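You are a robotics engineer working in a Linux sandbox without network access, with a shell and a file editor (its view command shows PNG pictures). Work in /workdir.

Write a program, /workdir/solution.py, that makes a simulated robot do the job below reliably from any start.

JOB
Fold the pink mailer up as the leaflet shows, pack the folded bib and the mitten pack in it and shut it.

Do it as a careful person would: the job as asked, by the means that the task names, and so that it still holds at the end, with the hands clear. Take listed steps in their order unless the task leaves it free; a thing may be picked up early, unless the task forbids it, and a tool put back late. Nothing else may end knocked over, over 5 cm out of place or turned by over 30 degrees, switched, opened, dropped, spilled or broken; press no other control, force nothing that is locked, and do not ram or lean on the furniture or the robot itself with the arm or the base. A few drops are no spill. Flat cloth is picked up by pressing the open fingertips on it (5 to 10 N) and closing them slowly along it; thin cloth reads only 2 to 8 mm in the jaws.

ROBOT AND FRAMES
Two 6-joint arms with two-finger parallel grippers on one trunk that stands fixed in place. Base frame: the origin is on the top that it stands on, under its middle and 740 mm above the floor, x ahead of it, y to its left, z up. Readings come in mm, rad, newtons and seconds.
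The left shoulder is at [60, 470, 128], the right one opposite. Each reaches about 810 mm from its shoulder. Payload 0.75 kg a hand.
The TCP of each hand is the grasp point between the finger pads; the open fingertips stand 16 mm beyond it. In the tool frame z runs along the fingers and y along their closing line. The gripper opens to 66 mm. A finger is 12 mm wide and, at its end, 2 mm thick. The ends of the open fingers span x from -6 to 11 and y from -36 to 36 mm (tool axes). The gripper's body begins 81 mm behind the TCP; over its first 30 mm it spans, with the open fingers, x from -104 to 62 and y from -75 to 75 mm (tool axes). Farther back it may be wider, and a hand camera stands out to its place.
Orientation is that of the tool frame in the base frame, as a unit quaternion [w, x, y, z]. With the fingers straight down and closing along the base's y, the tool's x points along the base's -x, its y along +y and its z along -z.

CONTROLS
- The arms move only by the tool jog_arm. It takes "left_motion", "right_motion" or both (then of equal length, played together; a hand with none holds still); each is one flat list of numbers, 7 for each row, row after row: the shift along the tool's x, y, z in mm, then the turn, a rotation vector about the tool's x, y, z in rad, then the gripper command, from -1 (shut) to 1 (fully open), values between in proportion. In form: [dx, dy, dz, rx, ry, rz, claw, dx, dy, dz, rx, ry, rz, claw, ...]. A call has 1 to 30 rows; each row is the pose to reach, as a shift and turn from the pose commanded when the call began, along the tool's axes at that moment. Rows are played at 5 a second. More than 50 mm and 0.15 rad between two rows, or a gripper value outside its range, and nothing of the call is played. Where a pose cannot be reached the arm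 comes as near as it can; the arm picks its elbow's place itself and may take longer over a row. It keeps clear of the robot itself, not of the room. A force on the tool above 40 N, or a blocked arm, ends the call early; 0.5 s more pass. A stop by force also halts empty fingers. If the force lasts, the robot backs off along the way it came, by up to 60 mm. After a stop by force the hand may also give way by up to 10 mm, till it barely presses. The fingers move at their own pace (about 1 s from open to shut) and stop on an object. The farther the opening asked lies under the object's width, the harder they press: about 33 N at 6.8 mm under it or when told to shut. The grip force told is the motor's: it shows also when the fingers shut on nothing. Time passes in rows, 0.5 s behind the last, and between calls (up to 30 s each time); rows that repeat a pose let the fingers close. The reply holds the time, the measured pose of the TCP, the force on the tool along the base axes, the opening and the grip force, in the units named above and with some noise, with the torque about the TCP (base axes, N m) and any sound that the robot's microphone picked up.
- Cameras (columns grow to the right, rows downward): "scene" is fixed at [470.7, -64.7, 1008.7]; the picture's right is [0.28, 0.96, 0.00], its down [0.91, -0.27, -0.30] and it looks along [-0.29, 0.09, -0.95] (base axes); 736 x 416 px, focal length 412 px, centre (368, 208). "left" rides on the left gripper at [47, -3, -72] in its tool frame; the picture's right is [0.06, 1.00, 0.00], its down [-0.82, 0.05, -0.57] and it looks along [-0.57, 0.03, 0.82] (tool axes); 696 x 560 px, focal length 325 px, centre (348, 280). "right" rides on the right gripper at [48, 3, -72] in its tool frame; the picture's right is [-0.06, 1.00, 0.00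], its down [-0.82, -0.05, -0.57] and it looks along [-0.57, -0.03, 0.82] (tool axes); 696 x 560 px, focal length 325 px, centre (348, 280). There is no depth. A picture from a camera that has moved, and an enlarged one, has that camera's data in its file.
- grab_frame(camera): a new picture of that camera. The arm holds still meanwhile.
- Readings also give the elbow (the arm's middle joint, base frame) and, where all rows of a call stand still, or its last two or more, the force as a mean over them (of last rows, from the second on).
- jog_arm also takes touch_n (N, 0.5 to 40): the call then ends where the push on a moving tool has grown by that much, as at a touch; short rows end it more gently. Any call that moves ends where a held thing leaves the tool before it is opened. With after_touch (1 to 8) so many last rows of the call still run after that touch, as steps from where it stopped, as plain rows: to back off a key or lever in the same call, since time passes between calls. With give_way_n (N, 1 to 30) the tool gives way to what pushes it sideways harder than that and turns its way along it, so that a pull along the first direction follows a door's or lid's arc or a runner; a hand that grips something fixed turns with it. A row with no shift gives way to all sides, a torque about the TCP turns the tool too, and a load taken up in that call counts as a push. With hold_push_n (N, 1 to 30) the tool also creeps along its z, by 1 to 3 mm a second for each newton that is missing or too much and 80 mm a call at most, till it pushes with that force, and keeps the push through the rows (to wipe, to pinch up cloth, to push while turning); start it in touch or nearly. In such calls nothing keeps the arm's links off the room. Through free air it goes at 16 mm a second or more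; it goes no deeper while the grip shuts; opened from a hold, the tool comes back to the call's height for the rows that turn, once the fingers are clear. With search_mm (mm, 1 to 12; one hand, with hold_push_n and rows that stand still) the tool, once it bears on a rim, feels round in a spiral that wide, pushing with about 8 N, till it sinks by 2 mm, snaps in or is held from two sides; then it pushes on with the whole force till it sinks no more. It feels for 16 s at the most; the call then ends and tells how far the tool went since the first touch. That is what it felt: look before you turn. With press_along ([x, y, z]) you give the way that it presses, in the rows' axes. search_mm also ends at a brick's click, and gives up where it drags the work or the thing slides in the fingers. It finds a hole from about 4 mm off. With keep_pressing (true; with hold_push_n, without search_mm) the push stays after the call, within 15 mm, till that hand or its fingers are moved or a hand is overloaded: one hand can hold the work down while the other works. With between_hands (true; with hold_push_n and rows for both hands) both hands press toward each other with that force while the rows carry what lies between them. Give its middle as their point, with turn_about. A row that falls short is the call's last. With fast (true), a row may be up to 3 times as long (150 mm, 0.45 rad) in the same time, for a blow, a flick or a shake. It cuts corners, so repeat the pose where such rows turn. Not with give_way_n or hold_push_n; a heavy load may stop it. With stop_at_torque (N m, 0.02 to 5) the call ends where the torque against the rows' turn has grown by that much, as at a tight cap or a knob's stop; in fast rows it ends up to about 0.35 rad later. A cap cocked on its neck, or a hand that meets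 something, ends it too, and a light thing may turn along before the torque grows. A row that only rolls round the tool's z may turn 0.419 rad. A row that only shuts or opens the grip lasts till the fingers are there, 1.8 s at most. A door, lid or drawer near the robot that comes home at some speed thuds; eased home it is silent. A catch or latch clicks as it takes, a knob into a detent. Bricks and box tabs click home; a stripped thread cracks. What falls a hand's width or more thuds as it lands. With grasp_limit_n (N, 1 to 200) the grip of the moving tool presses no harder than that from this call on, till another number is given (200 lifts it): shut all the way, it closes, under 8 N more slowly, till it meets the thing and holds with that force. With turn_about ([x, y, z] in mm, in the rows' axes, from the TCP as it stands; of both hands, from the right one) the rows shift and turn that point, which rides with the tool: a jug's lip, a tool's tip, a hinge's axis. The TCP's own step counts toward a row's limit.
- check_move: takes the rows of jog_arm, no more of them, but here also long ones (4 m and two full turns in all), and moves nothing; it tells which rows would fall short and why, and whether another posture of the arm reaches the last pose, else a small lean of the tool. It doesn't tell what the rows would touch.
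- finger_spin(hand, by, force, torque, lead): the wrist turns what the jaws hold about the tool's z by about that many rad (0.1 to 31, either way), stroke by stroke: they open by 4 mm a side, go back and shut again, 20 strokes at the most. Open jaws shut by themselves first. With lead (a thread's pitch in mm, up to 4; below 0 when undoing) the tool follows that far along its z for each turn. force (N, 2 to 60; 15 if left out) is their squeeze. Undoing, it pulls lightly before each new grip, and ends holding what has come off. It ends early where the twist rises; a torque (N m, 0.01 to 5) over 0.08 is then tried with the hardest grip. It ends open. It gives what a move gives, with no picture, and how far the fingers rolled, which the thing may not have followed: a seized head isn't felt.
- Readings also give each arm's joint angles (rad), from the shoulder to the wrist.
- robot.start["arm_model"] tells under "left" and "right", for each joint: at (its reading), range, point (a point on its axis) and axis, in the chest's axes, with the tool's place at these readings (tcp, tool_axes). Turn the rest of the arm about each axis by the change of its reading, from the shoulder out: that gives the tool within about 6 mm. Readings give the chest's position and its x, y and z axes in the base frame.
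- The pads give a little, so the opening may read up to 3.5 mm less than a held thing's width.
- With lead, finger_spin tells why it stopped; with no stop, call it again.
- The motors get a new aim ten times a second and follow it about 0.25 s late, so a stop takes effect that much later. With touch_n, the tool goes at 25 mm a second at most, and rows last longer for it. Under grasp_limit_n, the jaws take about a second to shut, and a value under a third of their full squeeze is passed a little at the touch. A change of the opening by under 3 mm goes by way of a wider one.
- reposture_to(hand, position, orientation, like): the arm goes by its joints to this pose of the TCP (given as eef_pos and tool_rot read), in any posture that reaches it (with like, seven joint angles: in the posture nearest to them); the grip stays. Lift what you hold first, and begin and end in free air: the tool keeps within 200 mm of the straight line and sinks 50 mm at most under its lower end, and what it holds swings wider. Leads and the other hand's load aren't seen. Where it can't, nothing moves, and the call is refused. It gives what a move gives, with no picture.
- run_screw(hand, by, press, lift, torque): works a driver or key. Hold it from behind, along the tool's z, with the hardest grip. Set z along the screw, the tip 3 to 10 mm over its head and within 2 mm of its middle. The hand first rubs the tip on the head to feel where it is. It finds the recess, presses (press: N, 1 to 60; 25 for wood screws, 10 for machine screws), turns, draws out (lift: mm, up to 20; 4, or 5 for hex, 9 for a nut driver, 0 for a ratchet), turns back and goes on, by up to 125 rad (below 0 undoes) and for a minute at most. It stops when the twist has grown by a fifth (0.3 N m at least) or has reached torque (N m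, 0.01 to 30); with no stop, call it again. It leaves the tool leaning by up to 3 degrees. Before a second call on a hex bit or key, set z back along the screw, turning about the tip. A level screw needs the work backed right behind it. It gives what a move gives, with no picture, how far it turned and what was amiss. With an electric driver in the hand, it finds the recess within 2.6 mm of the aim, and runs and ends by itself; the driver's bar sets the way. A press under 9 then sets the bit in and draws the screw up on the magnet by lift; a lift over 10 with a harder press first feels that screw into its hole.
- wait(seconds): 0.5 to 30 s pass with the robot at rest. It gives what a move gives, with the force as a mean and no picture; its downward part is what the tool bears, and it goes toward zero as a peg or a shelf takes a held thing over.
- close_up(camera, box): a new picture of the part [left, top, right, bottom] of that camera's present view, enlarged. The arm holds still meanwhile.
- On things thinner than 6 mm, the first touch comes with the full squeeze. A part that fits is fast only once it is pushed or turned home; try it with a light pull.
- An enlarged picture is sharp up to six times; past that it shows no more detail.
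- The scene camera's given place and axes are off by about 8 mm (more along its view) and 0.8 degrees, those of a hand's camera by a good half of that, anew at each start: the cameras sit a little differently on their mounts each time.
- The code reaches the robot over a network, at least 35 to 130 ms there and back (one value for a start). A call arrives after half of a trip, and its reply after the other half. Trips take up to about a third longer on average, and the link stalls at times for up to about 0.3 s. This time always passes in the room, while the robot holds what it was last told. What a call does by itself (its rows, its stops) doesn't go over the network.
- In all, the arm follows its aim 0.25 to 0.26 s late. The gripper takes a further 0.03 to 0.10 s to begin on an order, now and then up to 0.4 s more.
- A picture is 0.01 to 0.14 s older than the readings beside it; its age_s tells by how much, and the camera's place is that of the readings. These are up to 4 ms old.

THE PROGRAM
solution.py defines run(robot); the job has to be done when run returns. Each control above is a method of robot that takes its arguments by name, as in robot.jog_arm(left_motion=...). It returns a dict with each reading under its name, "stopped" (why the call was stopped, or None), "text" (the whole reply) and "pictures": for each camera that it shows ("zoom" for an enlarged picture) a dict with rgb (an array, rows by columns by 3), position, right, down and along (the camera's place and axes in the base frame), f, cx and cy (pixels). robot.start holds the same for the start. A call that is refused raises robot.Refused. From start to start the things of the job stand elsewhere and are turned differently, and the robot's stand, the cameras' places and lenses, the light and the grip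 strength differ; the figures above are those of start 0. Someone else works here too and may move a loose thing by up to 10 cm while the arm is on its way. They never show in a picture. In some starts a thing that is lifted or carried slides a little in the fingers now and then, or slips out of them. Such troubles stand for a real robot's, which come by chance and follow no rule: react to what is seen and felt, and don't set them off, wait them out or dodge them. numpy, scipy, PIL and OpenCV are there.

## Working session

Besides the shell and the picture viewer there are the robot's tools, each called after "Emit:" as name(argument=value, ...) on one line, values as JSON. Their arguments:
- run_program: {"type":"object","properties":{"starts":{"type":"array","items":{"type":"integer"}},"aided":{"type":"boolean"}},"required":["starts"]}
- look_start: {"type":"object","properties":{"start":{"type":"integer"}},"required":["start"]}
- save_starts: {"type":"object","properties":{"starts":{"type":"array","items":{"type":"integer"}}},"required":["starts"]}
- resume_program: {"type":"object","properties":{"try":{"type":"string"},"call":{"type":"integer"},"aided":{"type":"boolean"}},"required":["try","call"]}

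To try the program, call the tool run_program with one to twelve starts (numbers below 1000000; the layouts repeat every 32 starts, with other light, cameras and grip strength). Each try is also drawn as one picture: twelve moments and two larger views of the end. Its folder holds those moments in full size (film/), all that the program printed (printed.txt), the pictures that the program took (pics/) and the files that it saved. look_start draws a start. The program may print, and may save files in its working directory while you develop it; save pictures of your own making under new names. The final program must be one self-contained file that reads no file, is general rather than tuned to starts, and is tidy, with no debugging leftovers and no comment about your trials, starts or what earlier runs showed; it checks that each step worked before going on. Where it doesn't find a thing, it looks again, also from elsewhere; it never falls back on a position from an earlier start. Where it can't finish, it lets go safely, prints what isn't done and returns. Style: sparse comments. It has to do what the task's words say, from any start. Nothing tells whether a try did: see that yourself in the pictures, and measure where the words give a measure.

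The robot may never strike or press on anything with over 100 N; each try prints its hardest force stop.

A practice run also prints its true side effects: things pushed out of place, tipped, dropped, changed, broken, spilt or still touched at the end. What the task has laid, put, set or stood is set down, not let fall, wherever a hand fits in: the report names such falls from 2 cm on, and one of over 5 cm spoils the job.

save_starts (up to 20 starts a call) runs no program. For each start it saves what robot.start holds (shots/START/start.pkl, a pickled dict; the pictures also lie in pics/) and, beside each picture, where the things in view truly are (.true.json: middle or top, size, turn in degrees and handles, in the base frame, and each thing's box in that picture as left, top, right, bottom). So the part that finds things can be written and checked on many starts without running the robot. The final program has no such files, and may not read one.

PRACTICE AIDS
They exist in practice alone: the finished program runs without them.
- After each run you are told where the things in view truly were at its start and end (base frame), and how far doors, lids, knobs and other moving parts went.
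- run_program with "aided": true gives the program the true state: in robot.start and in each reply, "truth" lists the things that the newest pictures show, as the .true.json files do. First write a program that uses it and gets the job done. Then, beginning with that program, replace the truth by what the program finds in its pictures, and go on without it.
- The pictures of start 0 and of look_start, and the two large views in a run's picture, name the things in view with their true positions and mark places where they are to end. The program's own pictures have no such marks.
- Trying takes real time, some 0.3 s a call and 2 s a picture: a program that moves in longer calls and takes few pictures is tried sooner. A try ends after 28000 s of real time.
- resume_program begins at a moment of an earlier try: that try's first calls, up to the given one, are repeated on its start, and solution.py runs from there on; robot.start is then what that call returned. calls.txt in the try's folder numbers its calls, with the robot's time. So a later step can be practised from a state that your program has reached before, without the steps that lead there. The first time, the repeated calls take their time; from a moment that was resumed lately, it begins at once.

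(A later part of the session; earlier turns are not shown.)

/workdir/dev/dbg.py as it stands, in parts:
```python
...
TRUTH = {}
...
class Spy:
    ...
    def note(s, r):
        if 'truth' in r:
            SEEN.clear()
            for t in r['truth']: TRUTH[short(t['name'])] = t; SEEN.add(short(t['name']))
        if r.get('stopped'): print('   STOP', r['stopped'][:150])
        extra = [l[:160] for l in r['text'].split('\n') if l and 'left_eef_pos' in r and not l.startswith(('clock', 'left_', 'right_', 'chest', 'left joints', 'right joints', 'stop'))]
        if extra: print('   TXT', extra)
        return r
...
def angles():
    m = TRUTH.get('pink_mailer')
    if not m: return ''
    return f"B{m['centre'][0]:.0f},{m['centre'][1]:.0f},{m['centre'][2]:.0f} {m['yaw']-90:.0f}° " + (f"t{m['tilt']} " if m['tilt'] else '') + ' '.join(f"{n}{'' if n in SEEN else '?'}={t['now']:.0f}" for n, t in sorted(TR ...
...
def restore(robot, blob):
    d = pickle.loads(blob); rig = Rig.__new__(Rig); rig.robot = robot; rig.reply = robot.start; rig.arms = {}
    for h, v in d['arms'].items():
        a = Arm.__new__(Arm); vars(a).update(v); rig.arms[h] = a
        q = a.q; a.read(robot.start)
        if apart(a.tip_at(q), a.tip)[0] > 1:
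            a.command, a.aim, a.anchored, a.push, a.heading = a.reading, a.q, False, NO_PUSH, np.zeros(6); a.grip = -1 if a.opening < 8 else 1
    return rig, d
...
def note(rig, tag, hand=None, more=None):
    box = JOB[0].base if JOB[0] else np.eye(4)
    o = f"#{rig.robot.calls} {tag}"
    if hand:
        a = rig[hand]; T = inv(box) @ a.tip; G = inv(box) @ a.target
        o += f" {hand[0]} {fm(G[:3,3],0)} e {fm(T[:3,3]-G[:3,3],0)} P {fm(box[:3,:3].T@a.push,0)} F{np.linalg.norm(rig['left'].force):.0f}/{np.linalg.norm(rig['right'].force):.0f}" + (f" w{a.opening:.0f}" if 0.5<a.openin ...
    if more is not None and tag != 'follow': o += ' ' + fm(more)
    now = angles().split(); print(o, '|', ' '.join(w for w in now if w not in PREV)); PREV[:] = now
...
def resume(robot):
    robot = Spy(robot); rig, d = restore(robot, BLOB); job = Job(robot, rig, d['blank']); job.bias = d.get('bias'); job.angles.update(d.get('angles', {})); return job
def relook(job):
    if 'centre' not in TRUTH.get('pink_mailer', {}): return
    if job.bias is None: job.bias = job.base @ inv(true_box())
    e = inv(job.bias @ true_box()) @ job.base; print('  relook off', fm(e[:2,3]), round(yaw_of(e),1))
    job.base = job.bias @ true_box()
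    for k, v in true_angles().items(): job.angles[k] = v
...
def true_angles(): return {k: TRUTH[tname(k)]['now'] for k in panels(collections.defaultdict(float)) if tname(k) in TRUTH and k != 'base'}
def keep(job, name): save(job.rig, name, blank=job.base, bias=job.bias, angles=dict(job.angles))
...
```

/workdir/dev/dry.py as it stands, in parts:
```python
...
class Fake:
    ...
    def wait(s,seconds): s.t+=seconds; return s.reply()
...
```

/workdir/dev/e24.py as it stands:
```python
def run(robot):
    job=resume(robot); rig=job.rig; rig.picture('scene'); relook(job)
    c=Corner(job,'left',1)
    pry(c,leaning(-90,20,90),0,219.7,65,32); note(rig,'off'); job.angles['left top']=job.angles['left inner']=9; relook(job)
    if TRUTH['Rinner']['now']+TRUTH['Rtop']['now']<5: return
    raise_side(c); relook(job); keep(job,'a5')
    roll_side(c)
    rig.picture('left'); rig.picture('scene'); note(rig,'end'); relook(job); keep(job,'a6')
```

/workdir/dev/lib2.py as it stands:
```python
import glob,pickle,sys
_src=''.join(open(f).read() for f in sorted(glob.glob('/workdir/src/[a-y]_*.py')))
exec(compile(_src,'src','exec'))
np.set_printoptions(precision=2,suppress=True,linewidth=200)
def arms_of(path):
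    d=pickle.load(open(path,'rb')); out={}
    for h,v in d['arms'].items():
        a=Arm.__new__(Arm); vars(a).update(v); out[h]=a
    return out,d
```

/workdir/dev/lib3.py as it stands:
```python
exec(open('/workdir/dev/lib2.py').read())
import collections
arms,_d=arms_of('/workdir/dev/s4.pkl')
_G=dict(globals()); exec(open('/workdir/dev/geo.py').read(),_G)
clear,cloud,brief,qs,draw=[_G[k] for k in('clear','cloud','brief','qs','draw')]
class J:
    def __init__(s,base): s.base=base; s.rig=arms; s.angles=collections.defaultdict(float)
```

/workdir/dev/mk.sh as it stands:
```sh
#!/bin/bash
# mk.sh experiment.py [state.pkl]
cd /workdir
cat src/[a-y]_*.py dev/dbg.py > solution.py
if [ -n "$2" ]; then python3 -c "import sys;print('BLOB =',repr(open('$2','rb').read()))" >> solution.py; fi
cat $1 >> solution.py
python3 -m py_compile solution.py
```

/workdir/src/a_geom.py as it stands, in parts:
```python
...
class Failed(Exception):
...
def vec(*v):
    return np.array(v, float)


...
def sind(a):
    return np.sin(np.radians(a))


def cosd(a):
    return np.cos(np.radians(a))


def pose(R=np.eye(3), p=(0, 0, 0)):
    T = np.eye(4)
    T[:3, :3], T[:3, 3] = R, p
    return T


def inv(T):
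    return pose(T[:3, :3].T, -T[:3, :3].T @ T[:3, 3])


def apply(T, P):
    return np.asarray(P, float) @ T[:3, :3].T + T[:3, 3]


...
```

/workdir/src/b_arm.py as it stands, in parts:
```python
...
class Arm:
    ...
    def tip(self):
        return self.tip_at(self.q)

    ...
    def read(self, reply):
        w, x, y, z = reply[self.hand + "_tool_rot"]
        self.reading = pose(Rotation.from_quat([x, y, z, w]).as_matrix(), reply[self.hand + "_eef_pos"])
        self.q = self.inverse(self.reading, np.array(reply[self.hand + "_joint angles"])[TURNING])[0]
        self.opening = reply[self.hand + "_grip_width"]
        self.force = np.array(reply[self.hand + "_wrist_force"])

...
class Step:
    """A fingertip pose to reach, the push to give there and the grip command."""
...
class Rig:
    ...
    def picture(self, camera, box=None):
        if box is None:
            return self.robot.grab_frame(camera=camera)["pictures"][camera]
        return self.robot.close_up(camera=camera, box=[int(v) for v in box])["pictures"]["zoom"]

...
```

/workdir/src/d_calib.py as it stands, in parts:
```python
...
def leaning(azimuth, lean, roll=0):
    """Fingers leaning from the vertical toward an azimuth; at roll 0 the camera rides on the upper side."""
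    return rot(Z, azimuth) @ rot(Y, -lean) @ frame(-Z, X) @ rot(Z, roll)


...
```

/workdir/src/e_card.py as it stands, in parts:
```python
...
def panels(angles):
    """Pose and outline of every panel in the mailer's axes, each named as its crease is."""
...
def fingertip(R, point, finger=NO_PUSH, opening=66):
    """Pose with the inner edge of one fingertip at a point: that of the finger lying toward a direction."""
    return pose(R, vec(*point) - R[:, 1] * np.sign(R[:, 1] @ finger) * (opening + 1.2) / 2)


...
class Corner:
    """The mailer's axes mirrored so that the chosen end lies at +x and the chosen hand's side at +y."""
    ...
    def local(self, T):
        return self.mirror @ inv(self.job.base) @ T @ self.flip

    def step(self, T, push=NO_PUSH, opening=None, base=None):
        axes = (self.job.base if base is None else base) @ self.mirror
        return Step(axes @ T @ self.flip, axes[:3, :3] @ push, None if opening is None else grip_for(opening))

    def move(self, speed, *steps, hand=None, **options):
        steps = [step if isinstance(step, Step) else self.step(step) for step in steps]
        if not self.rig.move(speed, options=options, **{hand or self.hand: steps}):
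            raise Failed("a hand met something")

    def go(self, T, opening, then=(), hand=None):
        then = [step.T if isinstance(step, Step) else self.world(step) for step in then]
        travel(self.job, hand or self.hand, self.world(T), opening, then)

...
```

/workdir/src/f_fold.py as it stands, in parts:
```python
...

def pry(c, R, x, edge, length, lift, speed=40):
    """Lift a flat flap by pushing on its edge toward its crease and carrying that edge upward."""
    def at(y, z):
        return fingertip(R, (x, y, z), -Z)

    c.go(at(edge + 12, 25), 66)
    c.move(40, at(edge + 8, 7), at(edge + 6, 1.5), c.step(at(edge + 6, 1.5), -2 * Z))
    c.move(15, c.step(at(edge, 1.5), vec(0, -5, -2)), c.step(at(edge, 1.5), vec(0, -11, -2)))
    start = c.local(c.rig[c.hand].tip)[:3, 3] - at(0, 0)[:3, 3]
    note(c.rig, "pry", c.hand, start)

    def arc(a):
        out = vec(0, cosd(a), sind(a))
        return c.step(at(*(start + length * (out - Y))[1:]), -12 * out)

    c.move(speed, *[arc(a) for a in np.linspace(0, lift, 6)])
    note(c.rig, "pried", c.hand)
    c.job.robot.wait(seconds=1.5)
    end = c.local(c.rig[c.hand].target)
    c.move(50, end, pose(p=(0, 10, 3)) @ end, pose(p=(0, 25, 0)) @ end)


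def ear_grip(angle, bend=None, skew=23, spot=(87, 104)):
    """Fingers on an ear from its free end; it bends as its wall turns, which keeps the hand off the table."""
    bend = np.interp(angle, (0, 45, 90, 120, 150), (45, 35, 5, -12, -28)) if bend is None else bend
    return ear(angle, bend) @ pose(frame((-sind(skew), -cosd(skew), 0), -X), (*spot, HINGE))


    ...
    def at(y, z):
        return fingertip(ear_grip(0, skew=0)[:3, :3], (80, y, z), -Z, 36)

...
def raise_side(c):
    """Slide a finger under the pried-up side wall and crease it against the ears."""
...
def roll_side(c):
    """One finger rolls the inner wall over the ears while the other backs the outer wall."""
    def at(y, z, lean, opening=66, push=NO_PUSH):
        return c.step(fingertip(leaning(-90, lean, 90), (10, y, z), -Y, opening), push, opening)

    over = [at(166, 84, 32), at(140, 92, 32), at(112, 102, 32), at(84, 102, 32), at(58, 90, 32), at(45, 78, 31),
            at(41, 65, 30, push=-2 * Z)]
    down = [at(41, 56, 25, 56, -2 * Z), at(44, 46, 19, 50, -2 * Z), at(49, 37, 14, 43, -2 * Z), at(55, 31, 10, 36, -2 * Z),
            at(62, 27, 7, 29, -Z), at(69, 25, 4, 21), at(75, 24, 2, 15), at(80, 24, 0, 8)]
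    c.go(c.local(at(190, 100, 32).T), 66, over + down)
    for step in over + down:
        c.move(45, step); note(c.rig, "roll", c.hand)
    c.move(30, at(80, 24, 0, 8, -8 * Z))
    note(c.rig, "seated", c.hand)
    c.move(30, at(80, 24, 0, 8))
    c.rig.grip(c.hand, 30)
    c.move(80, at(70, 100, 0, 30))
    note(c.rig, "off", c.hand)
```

```bash
cd /workdir; python3 - <<'E'
s=open('src/f_fold.py').read()
s=s.replace('''at(55, 31, 10, 36, -2 * Z),
            at(62, 27, 7, 29, -Z), at(69, 25, 4, 21), at(75, 24, 2, 15), at(80, 24, 0, 8)]''','''at(55, 31, 11, 36, -2 * Z),
            at(62, 27, 9, 29, -Z), at(69, 25, 7, 21), at(75, 24, 6, 15), at(80, 24, 6, 8)]''')
s=s.replace('at(80, 24, 0, 8','at(80, 24, 6, 8').replace('at(70, 100, 0, 30)','at(70, 24, 6, 30), at(78, 100, 6, 30)')
open('src/f_fold.py','w').write(s)
E
dev/mk.sh dev/e24.py runs/035_start4/a4.pkl; LIM=6 python3 dev/dry.py 1 | grep -E "TIGHT|^#.*(move|swing)|dry|rror|Fail" | grep -v "Rinner/rail:[-0-9]*$"
```

```text
dry ok 32 moves 64 s
```

Emit:
resume_program(try="035_start4", call=183, aided=true)

```text
start 4: the program ran to its end; ended at 500 s after 9 calls; force stops 0; side effects: gift box is still touched; picture: runs/036_start4/film.png
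truly, at the start (base frame, mm): pink mailer middle [192.0, -13.0, 2.0], turned 92.0 degrees; folded bib middle [209.0, -343.0, 9.0], turned 83.0 degrees; pink mailer inside top [188.0, -13.0, 3.0], turned 92.0 degrees; mitten pack middle [263.0, 398.0, 9.0], turned 37.0 degrees; pink mailer left front ear middle [280.0, -119.0, 2.0], turned to -0.0 degrees (shut 90.0, open 0.0); pink mailer front wall middle [277.0, -10.0, 2.0], turned to 0.0 degrees (shut 90.0, open 0.0); pink mailer left outer wall middle [197.0, -133.0, 2.0], turned to -0.0 degrees (shut 90.0, open 0.0); pink mailer left wall top middle [198.0, -168.0, 2.0], turned to 0.0 degrees (shut 90.0, open 0.0); pink mailer left inner wall middle [199.0, -202.0, 2.0], turned to 0.0 degrees (shut 90.0, open 0.0); pink mailer right front ear middle [272.0, 99.0, 2.0], turned to -0.0 degrees (shut 90.0, open 0.0); pink mailer right wall top middle [186.0, 141.0, 2.0], turned to 0.0 degrees (shut 90.0, open 0.0); pink mailer right outer wall middle [188.0, 107.0, 2.0], turned to -0.0 degrees (shut 90.0, open 0.0); pink mailer right inner wall middle [185.0, 176.0, 2.0], turned to 0.0 degrees (shut 90.0, open 0.0); pink mailer left back ear middle [112.0, -125.0, 2.0], turned to 0.0 degrees (shut 90.0, open 0.0); pink mailer back wall middle [107.0, -17.0, 2.0], turned to -0.0 degrees (shut 90.0, open 0.0); pink mailer right back ear middle [104.0, 92.0, 2.0], turned to 0.0 degrees (shut 90.0, open 0.0)
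truly, at the end (base frame, mm): pink mailer middle [208.0, -4.0, 2.0], turned 81.0 degrees; folded bib middle [209.0, -343.0, 9.0], turned 83.0 degrees; pink mailer inside top [204.0, -4.0, 3.0], turned 81.0 degrees; mitten pack middle [263.0, 398.0, 9.0], turned 37.0 degrees; pink mailer front wall middle [264.0, -14.0, 33.0], turned to 84.5 degrees (shut 90.0, open 0.0); pink mailer left front ear middle [227.0, -92.0, 34.0], turned to 94.0 degrees (shut 90.0, open 0.0); pink mailer right inner wall middle [238.0, 182.0, 2.0], turned to -0.2 degrees (shut 90.0, open 0.0); pink mailer left back ear middle [161.0, -82.0, 34.0], turned to 92.8 degrees (shut 90.0, open 0.0); pink mailer back wall middle [151.0, 5.0, 33.0], turned to 83.8 degrees (shut 90.0, open 0.0); pink mailer right wall top middle [233.0, 148.0, 2.0], turned to -0.1 degrees (shut 90.0, open 0.0); pink mailer left outer wall middle [189.0, -123.0, 2.0], turned to 0.8 degrees (shut 90.0, open 0.0); pink mailer right outer wall middle [227.0, 114.0, 2.0], turned to 0.4 degrees (shut 90.0, open 0.0); pink mailer right front ear middle [254.0, 72.0, 34.0], turned to 94.5 degrees (shut 90.0, open 0.0); pink mailer right back ear middle [188.0, 83.0, 34.0], turned to 95.1 degrees (shut 90.0, open 0.0); pink mailer lid middle [142.0, 6.0, 116.0], turned to -0.6 degrees (shut 90.0, open 0.0); pink mailer right lid wing middle [158.0, 105.0, 116.0], turned to 1.3 degrees (shut 90.0, open 0.0)
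truly, parts that move: pink mailer left front ear turns from 90 (shut) to 0 (open) degrees: -0 at the start, -7.5 to 160.5 on the way, 94 at the end; pink mailer front wall turns from 90 (shut) to 0 (open) degrees: 0 at the start, 0 to 88.5 on the way, 84.5 at the end; pink mailer left outer wall turns from 90 (shut) to 0 (open) degrees: -0 at the start, -0 to 0.8 on the way, 0.8 at the end; pink mailer left wall top turns from 90 (shut) to 0 (open) degrees: 0 at the start, 0 to 0.2 on the way, 0.1 at the end; pink mailer left inner wall turns from 90 (shut) to 0 (open) degrees: 0 at the start, 0 to 0 on the way, 0 at the end; pink mailer right front ear turns from 90 (shut) to 0 (open) degrees: -0 at the start, -0 to 161 on the way, 94.5 at the end; pink mailer right wall top turns from 90 (shut) to 0 (open) degrees: 0 at the start, -0.1 to 0.5 on the way, -0.1 at the end; pink mailer right outer wall turns from 90 (shut) to 0 (open) degrees: -0 at the start, -0 to 0.5 on the way, 0.4 at the end
  relook off 0.2,-1.0 -0.0
#2 flip l 4,202,84 e 1,0,0 P 0,0,0 F3/13 w42 0.0,0.0,0.4,-1.4,-1.5,-0.2 | B208,-2,2 -9° Lback_ear?=93 Lfront_ear=94 Llid_wing=1 Rback_ear=95 Rfront_ear=94 Rlid_wing=1 back=84 front=84 lid=-1
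#6 pry l 0,188,13 e -1,-2,-1 P 0,-11,-2 F14/16 -1.3,217.9,0.5 | B208,-4,2 Louter=1
#7 pried l 0,176,46 e -7,-13,1 P 0,-10,-6 F4/17 | 
#9 off | 
  relook off -0.3,2.0 -0.0
```

```bash
cd /workdir; cat > dev/e25.py <<'E'
def run(robot):
    job=resume(robot); rig=job.rig; rig.picture('scene'); relook(job)
    c=Corner(job,'left',1)
    for k,(x,edge,lean,push,press) in enumerate([(0,219.7,20,12,2),(28,223,20,12,2),(0,219.7,20,12,7),(0,219.7,45,12,3),(0,219.7,3,12,3)]):
        R=leaning(-90,lean,90); print('variant',x,lean,push,press)
        def at(y,z): return fingertip(R,(x,y,z),-Z)
        c.go(at(edge+12,25),66)
        c.move(40, at(edge + 8, 7), at(edge + 6, 1.5), c.step(at(edge + 6, 1.5), -press * Z))
        c.move(15, c.step(at(edge, 1.5), vec(0, -5, -press)), c.step(at(edge, 1.5), vec(0, -push, -press)))
        start = c.local(c.rig[c.hand].tip)[:3, 3] - at(0, 0)[:3, 3]
        note(rig,'pry','left',start)
        if k<2: rig.picture('left',(230,150,470,340))
        for a in (0,3,8,16,30):
            out = vec(0, cosd(a), sind(a)); c.move(30,c.step(at(*(start + 65 * (out - Y))[1:]), -push * out)); note(rig,f'a{a}','left')
            if rig['left'].tip[2,3]>0 and c.local(rig['left'].tip)[1,3]-c.local(rig['left'].target)[1,3]<-8: break
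        end = c.local(c.rig[c.hand].target)
        c.move(50, end, pose(p=(0, 10, 6)) @ end, pose(p=(0, 25, 10)) @ end); note(rig,'off'); relook(job)
        if abs(TRUTH['Rinner']['now'])+abs(TRUTH['Rtop']['now'])>5: break
E
dev/mk.sh dev/e25.py runs/035_start4/a4.pkl; LIM=4 python3 dev/dry.py 1 | grep -E "TIGHT|^#.*(move|swing)|dry|rror|Fail" | grep -v "Rinner/rail:[-0-9]*$"
```

```text
dry ok 6 moves 13 s
```

Emit:
resume_program(try="035_start4", call=183, aided=true)

```text
start 4: the program ran to its end; ended at 531 s after 30 calls; force stops 0; side effects: gift box is still touched; picture: runs/037_start4/film.png
truly, at the start (base frame, mm): pink mailer middle [192.0, -13.0, 2.0], turned 92.0 degrees; folded bib middle [209.0, -343.0, 9.0], turned 83.0 degrees; pink mailer inside top [188.0, -13.0, 3.0], turned 92.0 degrees; mitten pack middle [263.0, 398.0, 9.0], turned 37.0 degrees; pink mailer left front ear middle [280.0, -119.0, 2.0], turned to -0.0 degrees (shut 90.0, open 0.0); pink mailer front wall middle [277.0, -10.0, 2.0], turned to 0.0 degrees (shut 90.0, open 0.0); pink mailer left outer wall middle [197.0, -133.0, 2.0], turned to -0.0 degrees (shut 90.0, open 0.0); pink mailer left wall top middle [198.0, -168.0, 2.0], turned to 0.0 degrees (shut 90.0, open 0.0); pink mailer left inner wall middle [199.0, -202.0, 2.0], turned to 0.0 degrees (shut 90.0, open 0.0); pink mailer right front ear middle [272.0, 99.0, 2.0], turned to -0.0 degrees (shut 90.0, open 0.0); pink mailer right wall top middle [186.0, 141.0, 2.0], turned to 0.0 degrees (shut 90.0, open 0.0); pink mailer right outer wall middle [188.0, 107.0, 2.0], turned to -0.0 degrees (shut 90.0, open 0.0); pink mailer right inner wall middle [185.0, 176.0, 2.0], turned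 to 0.0 degrees (shut 90.0, open 0.0); pink mailer left back ear middle [112.0, -125.0, 2.0], turned to 0.0 degrees (shut 90.0, open 0.0); pink mailer back wall middle [107.0, -17.0, 2.0], turned to -0.0 degrees (shut 90.0, open 0.0); pink mailer right back ear middle [104.0, 92.0, 2.0], turned to 0.0 degrees (shut 90.0, open 0.0)
truly, at the end (base frame, mm): pink mailer middle [207.0, -9.0, 2.0], turned 80.0 degrees; folded bib middle [209.0, -343.0, 9.0], turned 83.0 degrees; pink mailer inside top [204.0, -9.0, 3.0], turned 80.0 degrees; mitten pack middle [263.0, 398.0, 9.0], turned 37.0 degrees; pink mailer right inner wall middle [240.0, 176.0, 10.0], turned to -10.1 degrees (shut 90.0, open 0.0); pink mailer front wall middle [264.0, -19.0, 33.0], turned to 84.4 degrees (shut 90.0, open 0.0); pink mailer left front ear middle [226.0, -97.0, 34.0], turned to 93.8 degrees (shut 90.0, open 0.0); pink mailer right wall top middle [234.0, 142.0, 11.0], turned to -1.2 degrees (shut 90.0, open 0.0); pink mailer back wall middle [150.0, 0.0, 33.0], turned to 82.8 degrees (shut 90.0, open 0.0); pink mailer left back ear middle [160.0, -86.0, 34.0], turned to 92.6 degrees (shut 90.0, open 0.0); pink mailer left outer wall middle [187.0, -128.0, 2.0], turned to 0.8 degrees (shut 90.0, open 0.0); pink mailer right outer wall middle [228.0, 108.0, 6.0], turned to 8.3 degrees (shut 90.0, open 0.0); pink mailer right front ear middle [254.0, 67.0, 34.0], turned to 94.4 degrees (shut 90.0, open 0.0); pink mailer right back ear middle [188.0, 78.0, 34.0], turned to 95.0 degrees (shut 90.0, open 0.0); pink mailer lid middle [140.0, 2.0, 116.0], turned to -0.5 degrees (shut 90.0, open 0.0); pink mailer left lid wing middle [123.0, -97.0, 116.0], turned to 1.2 degrees (shut 90.0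, open 0.0)
truly, parts that move: pink mailer left front ear turns from 90 (shut) to 0 (open) degrees: -0 at the start, -0 to 94.1 on the way, 93.8 at the end; pink mailer front wall turns from 90 (shut) to 0 (open) degrees: 0 at the start, 0 to 84.5 on the way, 84.4 at the end; pink mailer left outer wall turns from 90 (shut) to 0 (open) degrees: -0 at the start, -0 to 0.8 on the way, 0.8 at the end; pink mailer left wall top turns from 90 (shut) to 0 (open) degrees: 0 at the start, 0 to 0 on the way, 0 at the end; pink mailer left inner wall turns from 90 (shut) to 0 (open) degrees: 0 at the start, 0 to 0 on the way, 0 at the end; pink mailer right front ear turns from 90 (shut) to 0 (open) degrees: -0 at the start, -0 to 94.5 on the way, 94.4 at the end; pink mailer right wall top turns from 90 (shut) to 0 (open) degrees: 0 at the start, -14 to 13.4 on the way, -1.2 at the end; pink mailer right outer wall turns from 90 (shut) to 0 (open) degrees: -0 at the start, -0 to 24.7 on the way, 8.3 at the end
  relook off 0.2,-1.0 -0.0
variant 0 20 12 2
#2 flip l 4,202,84 e 0,0,0 P 0,0,0 F2/13 w42 -0.2,0.1,0.3,-1.0,-1.1,-0.5 | B208,-2,2 -9° Lback_ear=93 Lfront_ear=94 Rback_ear=95 Rfront_ear=94 Rlid_wing=1 back=84 front=84 lid=-1
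#6 pry l 0,188,13 e 0,-2,-1 P 0,-12,-2 F15/17 -0.5,217.3,0.7 | B208,-4,2 Llid_wing?=1
#8 a0 l 0,186,12 e 0,-1,0 P 0,-12,0 F17/18 | B208,-6,2 Louter=1
#9 a3 l 0,186,16 e 0,-2,-1 P 0,-12,-1 F15/18 | Router=1
#10 a8 l 0,185,21 e 0,-1,0 P 0,-12,-2 F14/18 | Rinner=4 Rtop=4 back=83
#11 a16 l 0,183,30 e 0,-1,-1 P 0,-12,-3 F13/17 | Rinner=8 Rtop=7
#12 a30 l 0,177,45 e -6,-14,2 P 0,-10,-6 F3/17 | 
#13 off | 
  relook off -0.6,4.0 -0.0
variant 28 20 12 2
#16 pry l 28,191,13 e -1,-1,-1 P 0,-12,-2 F16/19 -1.3,221.9,0.1 | Llid_wing=1 Rlid_wing?=1
#18 a0 l 28,190,12 e 0,-2,0 P 0,-12,0 F17/20 | B207,-8,2 -10° Rinner=-1 Router=1 Rtop=-1 lid=-0
#19 a3 l 28,190,15 e 0,-2,0 P 0,-12,-1 F15/20 | Router=2
#20 a8 l 28,190,21 e 0,-2,0 P 0,-12,-2 F14/20 | Router=4 Rtop=-0
#21 a16 l 28,188,30 e 0,-2,0 P 0,-12,-3 F14/20 | Rinner=8 Rtop=7
#22 a30 l 28,182,44 e 0,-1,0 P 0,-10,-6 F13/20 | Llid_wing?=1 Rinner=15 Rlid_wing=1 Rtop=13
#23 off | Llid_wing=1 Rlid_wing?=1
  relook off 0.6,2.1 1.0
variant 0 20 12 7
#26 pry l 0,188,13 e -2,-1,-2 P 0,-12,-7 F18/20 -1.7,219.1,-0.3 | Llid_wing?=1 Rlid_wing=1
#27 a0 l 0,188,11 e -1,-5,1 P 0,-12,0 F12/19 | B207,-10,2 Rinner=-15 Router=15 Rtop=-14
#28 a3 l 0,187,15 e -1,-7,2 P 0,-12,-1 F10/19 | Rinner=-22 Router=20
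#29 a8 l 0,187,20 e -1,-9,3 P 0,-12,-2 F8/19 | Rinner=-26 Router=25
#30 off | B207,-9,2 Llid_wing=1 Rinner=-10 Rlid_wing?=1 Router=8 Rtop=-1
  relook off -0.2,1.0 0.0
```

```bash
cd /workdir; python3 - <<'E'
s=open('src/f_fold.py').read()
a=s.index('def pry('); b=s.index('def ear_grip')
s=s[:a]+'''def pry(c, x, edge, length, lift):
    """Lift a flat flap by pushing on its edge toward its crease and carrying that edge upward."""
    arm, holder = c.rig[c.hand], c.rig[c.other]

    def at(y, z):
        return fingertip(leaning(-90, 20, 90), (x, y, z), -Z)

    def braced(step, force):
        return {c.hand: [step], c.other: [Step(held.T, held.push + force * c.axis(Y))]}

    held = Step(holder.target, holder.push)
    c.go(at(edge + 12, 25), 66)
    c.move(40, at(edge + 8, 7), c.step(at(edge + 6, 1.5), -3 * Z), c.step(at(edge + 2, 1.5), vec(0, -3, -4)))
    c.both(15, braced(c.step(at(edge, 1.5), vec(0, -12, -4)), 3))
    note(c.rig, "pry", c.hand)
    c.both(15, braced(c.step(at(edge - 1, 1), -13 * Y), 5))
    start = c.local(arm.tip)[:3, 3] - at(0, 0)[:3, 3]
    note(c.rig, "pry", c.hand, start)

    def arc(a):
        out = vec(0, cosd(a), sind(a))
        return c.step(at(*(start + length * (out - Y))[1:]), -13 * out)

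    c.move(15, arc(0), arc(6), hold=0)
    note(c.rig, "lift", c.hand)
    c.move(35, *[arc(a) for a in np.linspace(6, lift, 6)])
    note(c.rig, "pried", c.hand)
    c.job.robot.wait(seconds=1.5)
    end = c.local(arm.target)
    c.both(50, braced(c.step(end), 0))
    c.move(70, pose(p=(0, 10, 5)) @ end, pose(p=(0, edge + 12 - start[1] + length * (1 - cosd(lift)), 5)) @ end)


'''+s[b:]
open('src/f_fold.py','w').write(s)
s=open('src/e_card.py').read()
s=s.replace('''    def move(self, speed, *steps, hand=None, **options):
        steps = [step if isinstance(step, Step) else self.step(step) for step in steps]
        if not self.rig.move(speed, options=options, **{hand or self.hand: steps}):
            raise Failed("a hand met something")
''','''    def axis(self, direction):
        return (self.job.base @ self.mirror)[:3, :3] @ direction

    def both(self, speed, paths, hold=1):
        if not self.rig.move(speed, hold, **paths):
            raise Failed("a hand met something")

    def move(self, speed, *steps, hand=None, hold=1):
        self.both(speed, {hand or self.hand: [s if isinstance(s, Step) else self.step(s) for s in steps]}, hold)
''')
open('src/e_card.py','w').write(s)
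E
cat > dev/e24.py <<'E'
def run(robot):
    job=resume(robot); rig=job.rig; rig.picture('scene'); relook(job)
    c=Corner(job,'left',1)
    for i in range(3):
        pry(c,0,219.7,65,55); rig.picture('left'); note(rig,'off'); job.angles['left top']=job.angles['left inner']=9; relook(job)
        A=true_angles(); h=apply(panels(collections.defaultdict(float,A))['left inner'][0],(0,220,0))[2]; print('end height',h)
        if h>10: break
    else: return
    raise_side(c); relook(job); keep(job,'a5')
    roll_side(c)
    rig.picture('left'); rig.picture('scene'); note(rig,'end'); relook(job); keep(job,'a6')
E
dev/mk.sh dev/e24.py runs/035_start4/a4.pkl; LIM=6 python3 dev/dry.py 1 | grep -E "TIGHT|^#.*(move|swing)|dry|rror|Fail" | grep -v "Rinner/rail:[-0-9]*$"
```

```text
dry ok 34 moves 70 s
#6 move ['left', 'right'] Lback_ear/cam:-6 Lfront_ear/rail:5
#8 move ['left', 'right'] Lback_ear/cam:-6 Lfront_ear/rail:5
#12 move ['left', 'right'] Lback_ear/cam:-6 Lfront_ear/rail:5
```

```bash
cd /workdir; cat > /tmp/t.py <<'E'
exec(open('/workdir/dev/lib3.py').read())
A,d=arms_of('/workdir/runs/035_start4/a4.pkl'); print({k:round(v) for k,v in d['angles'].items()})
T=inv(d['blank'])@A['right'].target; print(T)
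P=_G['hand_parts'](T,0)['cam']; print(P.min(0),P.max(0))
E
python3 /tmp/t.py; grep -n "tname" dev/dbg.py | head -2
```

```text
{'left front ear': 94, 'left back ear': 94, 'left outer': 0, 'left top': 0, 'left inner': 0, 'right front ear': 94, 'right back ear': 93, 'right outer': 0, 'right top': 0, 'right inner': 0, 'back': 84, 'lid': -1, 'flap': 0, 'front': 84, 'left wing': 1, 'right wing': 1}
[[ -0.98  -0.16  -0.06   8.99]
 [ -0.17   0.93   0.34 -21.84]
 [ -0.     0.34  -0.94   3.5 ]
 [  0.     0.     0.     1.  ]]
[-48.33 -95.65  73.03] [ -6.9  -33.88 131.31]
76:def tname(k): return {'flap': 'tuck_flap'}.get(k, k.replace('left ', 'R').replace('right ', 'L').replace('wing', 'lid_wing').replace(' ', '_'))
77:def true_angles(): return {k: TRUTH[tname(k)]['now'] for k in panels(collections.defaultdict(float)) if tname(k) in TRUTH and k != 'base'}
```

```bash
cd /workdir; sed -i 's/if apart(a.tip_at(q), a.tip)\[0\] > 1:/if apart(a.tip_at(q), a.tip)[0] > 25:/' dev/dbg.py; dev/mk.sh dev/e24.py runs/035_start4/a4.pkl; LIM=6 python3 dev/dry.py 1 | grep -E "TIGHT|^#.*(move|swing)|dry|rror|Fail" | grep -v "Rinner/rail:[-0-9]*$"
```

```text
dry ok 34 moves 69 s
#31 move ['left'] Rinner/rail:-7 hand/rail:2
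#32 move ['left'] Rinner/rail:-7 hand/rail:2
#33 move ['left'] Rinner/rail:-5 hand/rail:-0
#34 move ['left'] Rinner/rail:-4 hand/rail:-1
#35 move ['left'] Rinner/rail:-3 hand/rail:1
#36 move ['left'] Rinner/rail:-3 hand/rail:1
#37 move ['left'] Rinner/rail:-3 hand/rail:1
#38 move ['left'] Rinner/rail:-3 hand/rail:1
#39 move ['left'] Rinner/rail:-4 hand/rail:1
```

```bash
cd /workdir; ls; ls dev src runs | head -120; wc -l src/*.py dev/dbg.py
```

```text
__pycache__
dev
pics
runs
shots
solution.py
src
start0
dev:
b_arm_old.py
c1.py
c2.py
c3.py
c4.py
dbg.py
dry.py
e1.py
e10.py
e11.py
e12.py
e13.py
e14.py
e15.py
e16.py
e17.py
e18.py
e19.py
e2.py
e20.py
e21.py
e22.py
e23.py
e24.py
e25.py
e3.py
e4.py
e5.py
e6.py
e7.py
e8.py
e9.py
f_fold_old.py
g1.py
g2.py
g3.py
g4.py
g5.py
geo.py
k1.py
k2.py
k3.py
k4.py
k5.py
k6.py
layouts.pkl
lib.py
lib2.py
lib3.py
mk.sh
mont.py
o2.py
o3.py
ortho.py
res_007_start2.pkl
res_007_start6.pkl
s4.pkl
vis.py

runs:
003_start6
004_start10
005_start9
006_start4
007_start2
007_start6
008_start4
009_start4
010_start4
011_start4
012_start4
013_start4
014_start4
015_start4
016_start4
017_start4
018_start4
019_start4
020_start4
021_start4
022_start4
023_start4
024_start4
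025_start4
026_start4
027_start4
028_start4
029_start4
030_start4
031_start4
032_start4
033_start4
034_start4
035_start4
036_start4
037_start4

src:
a_geom.py
b_arm.py
c_vision.py
d_calib.py
e_card.py
f_fold.py
   93 src/a_geom.py
  271 src/b_arm.py
  159 src/c_vision.py
   86 src/d_calib.py
  196 src/e_card.py
  168 src/f_fold.py
   80 dev/dbg.py
 1053 total
```

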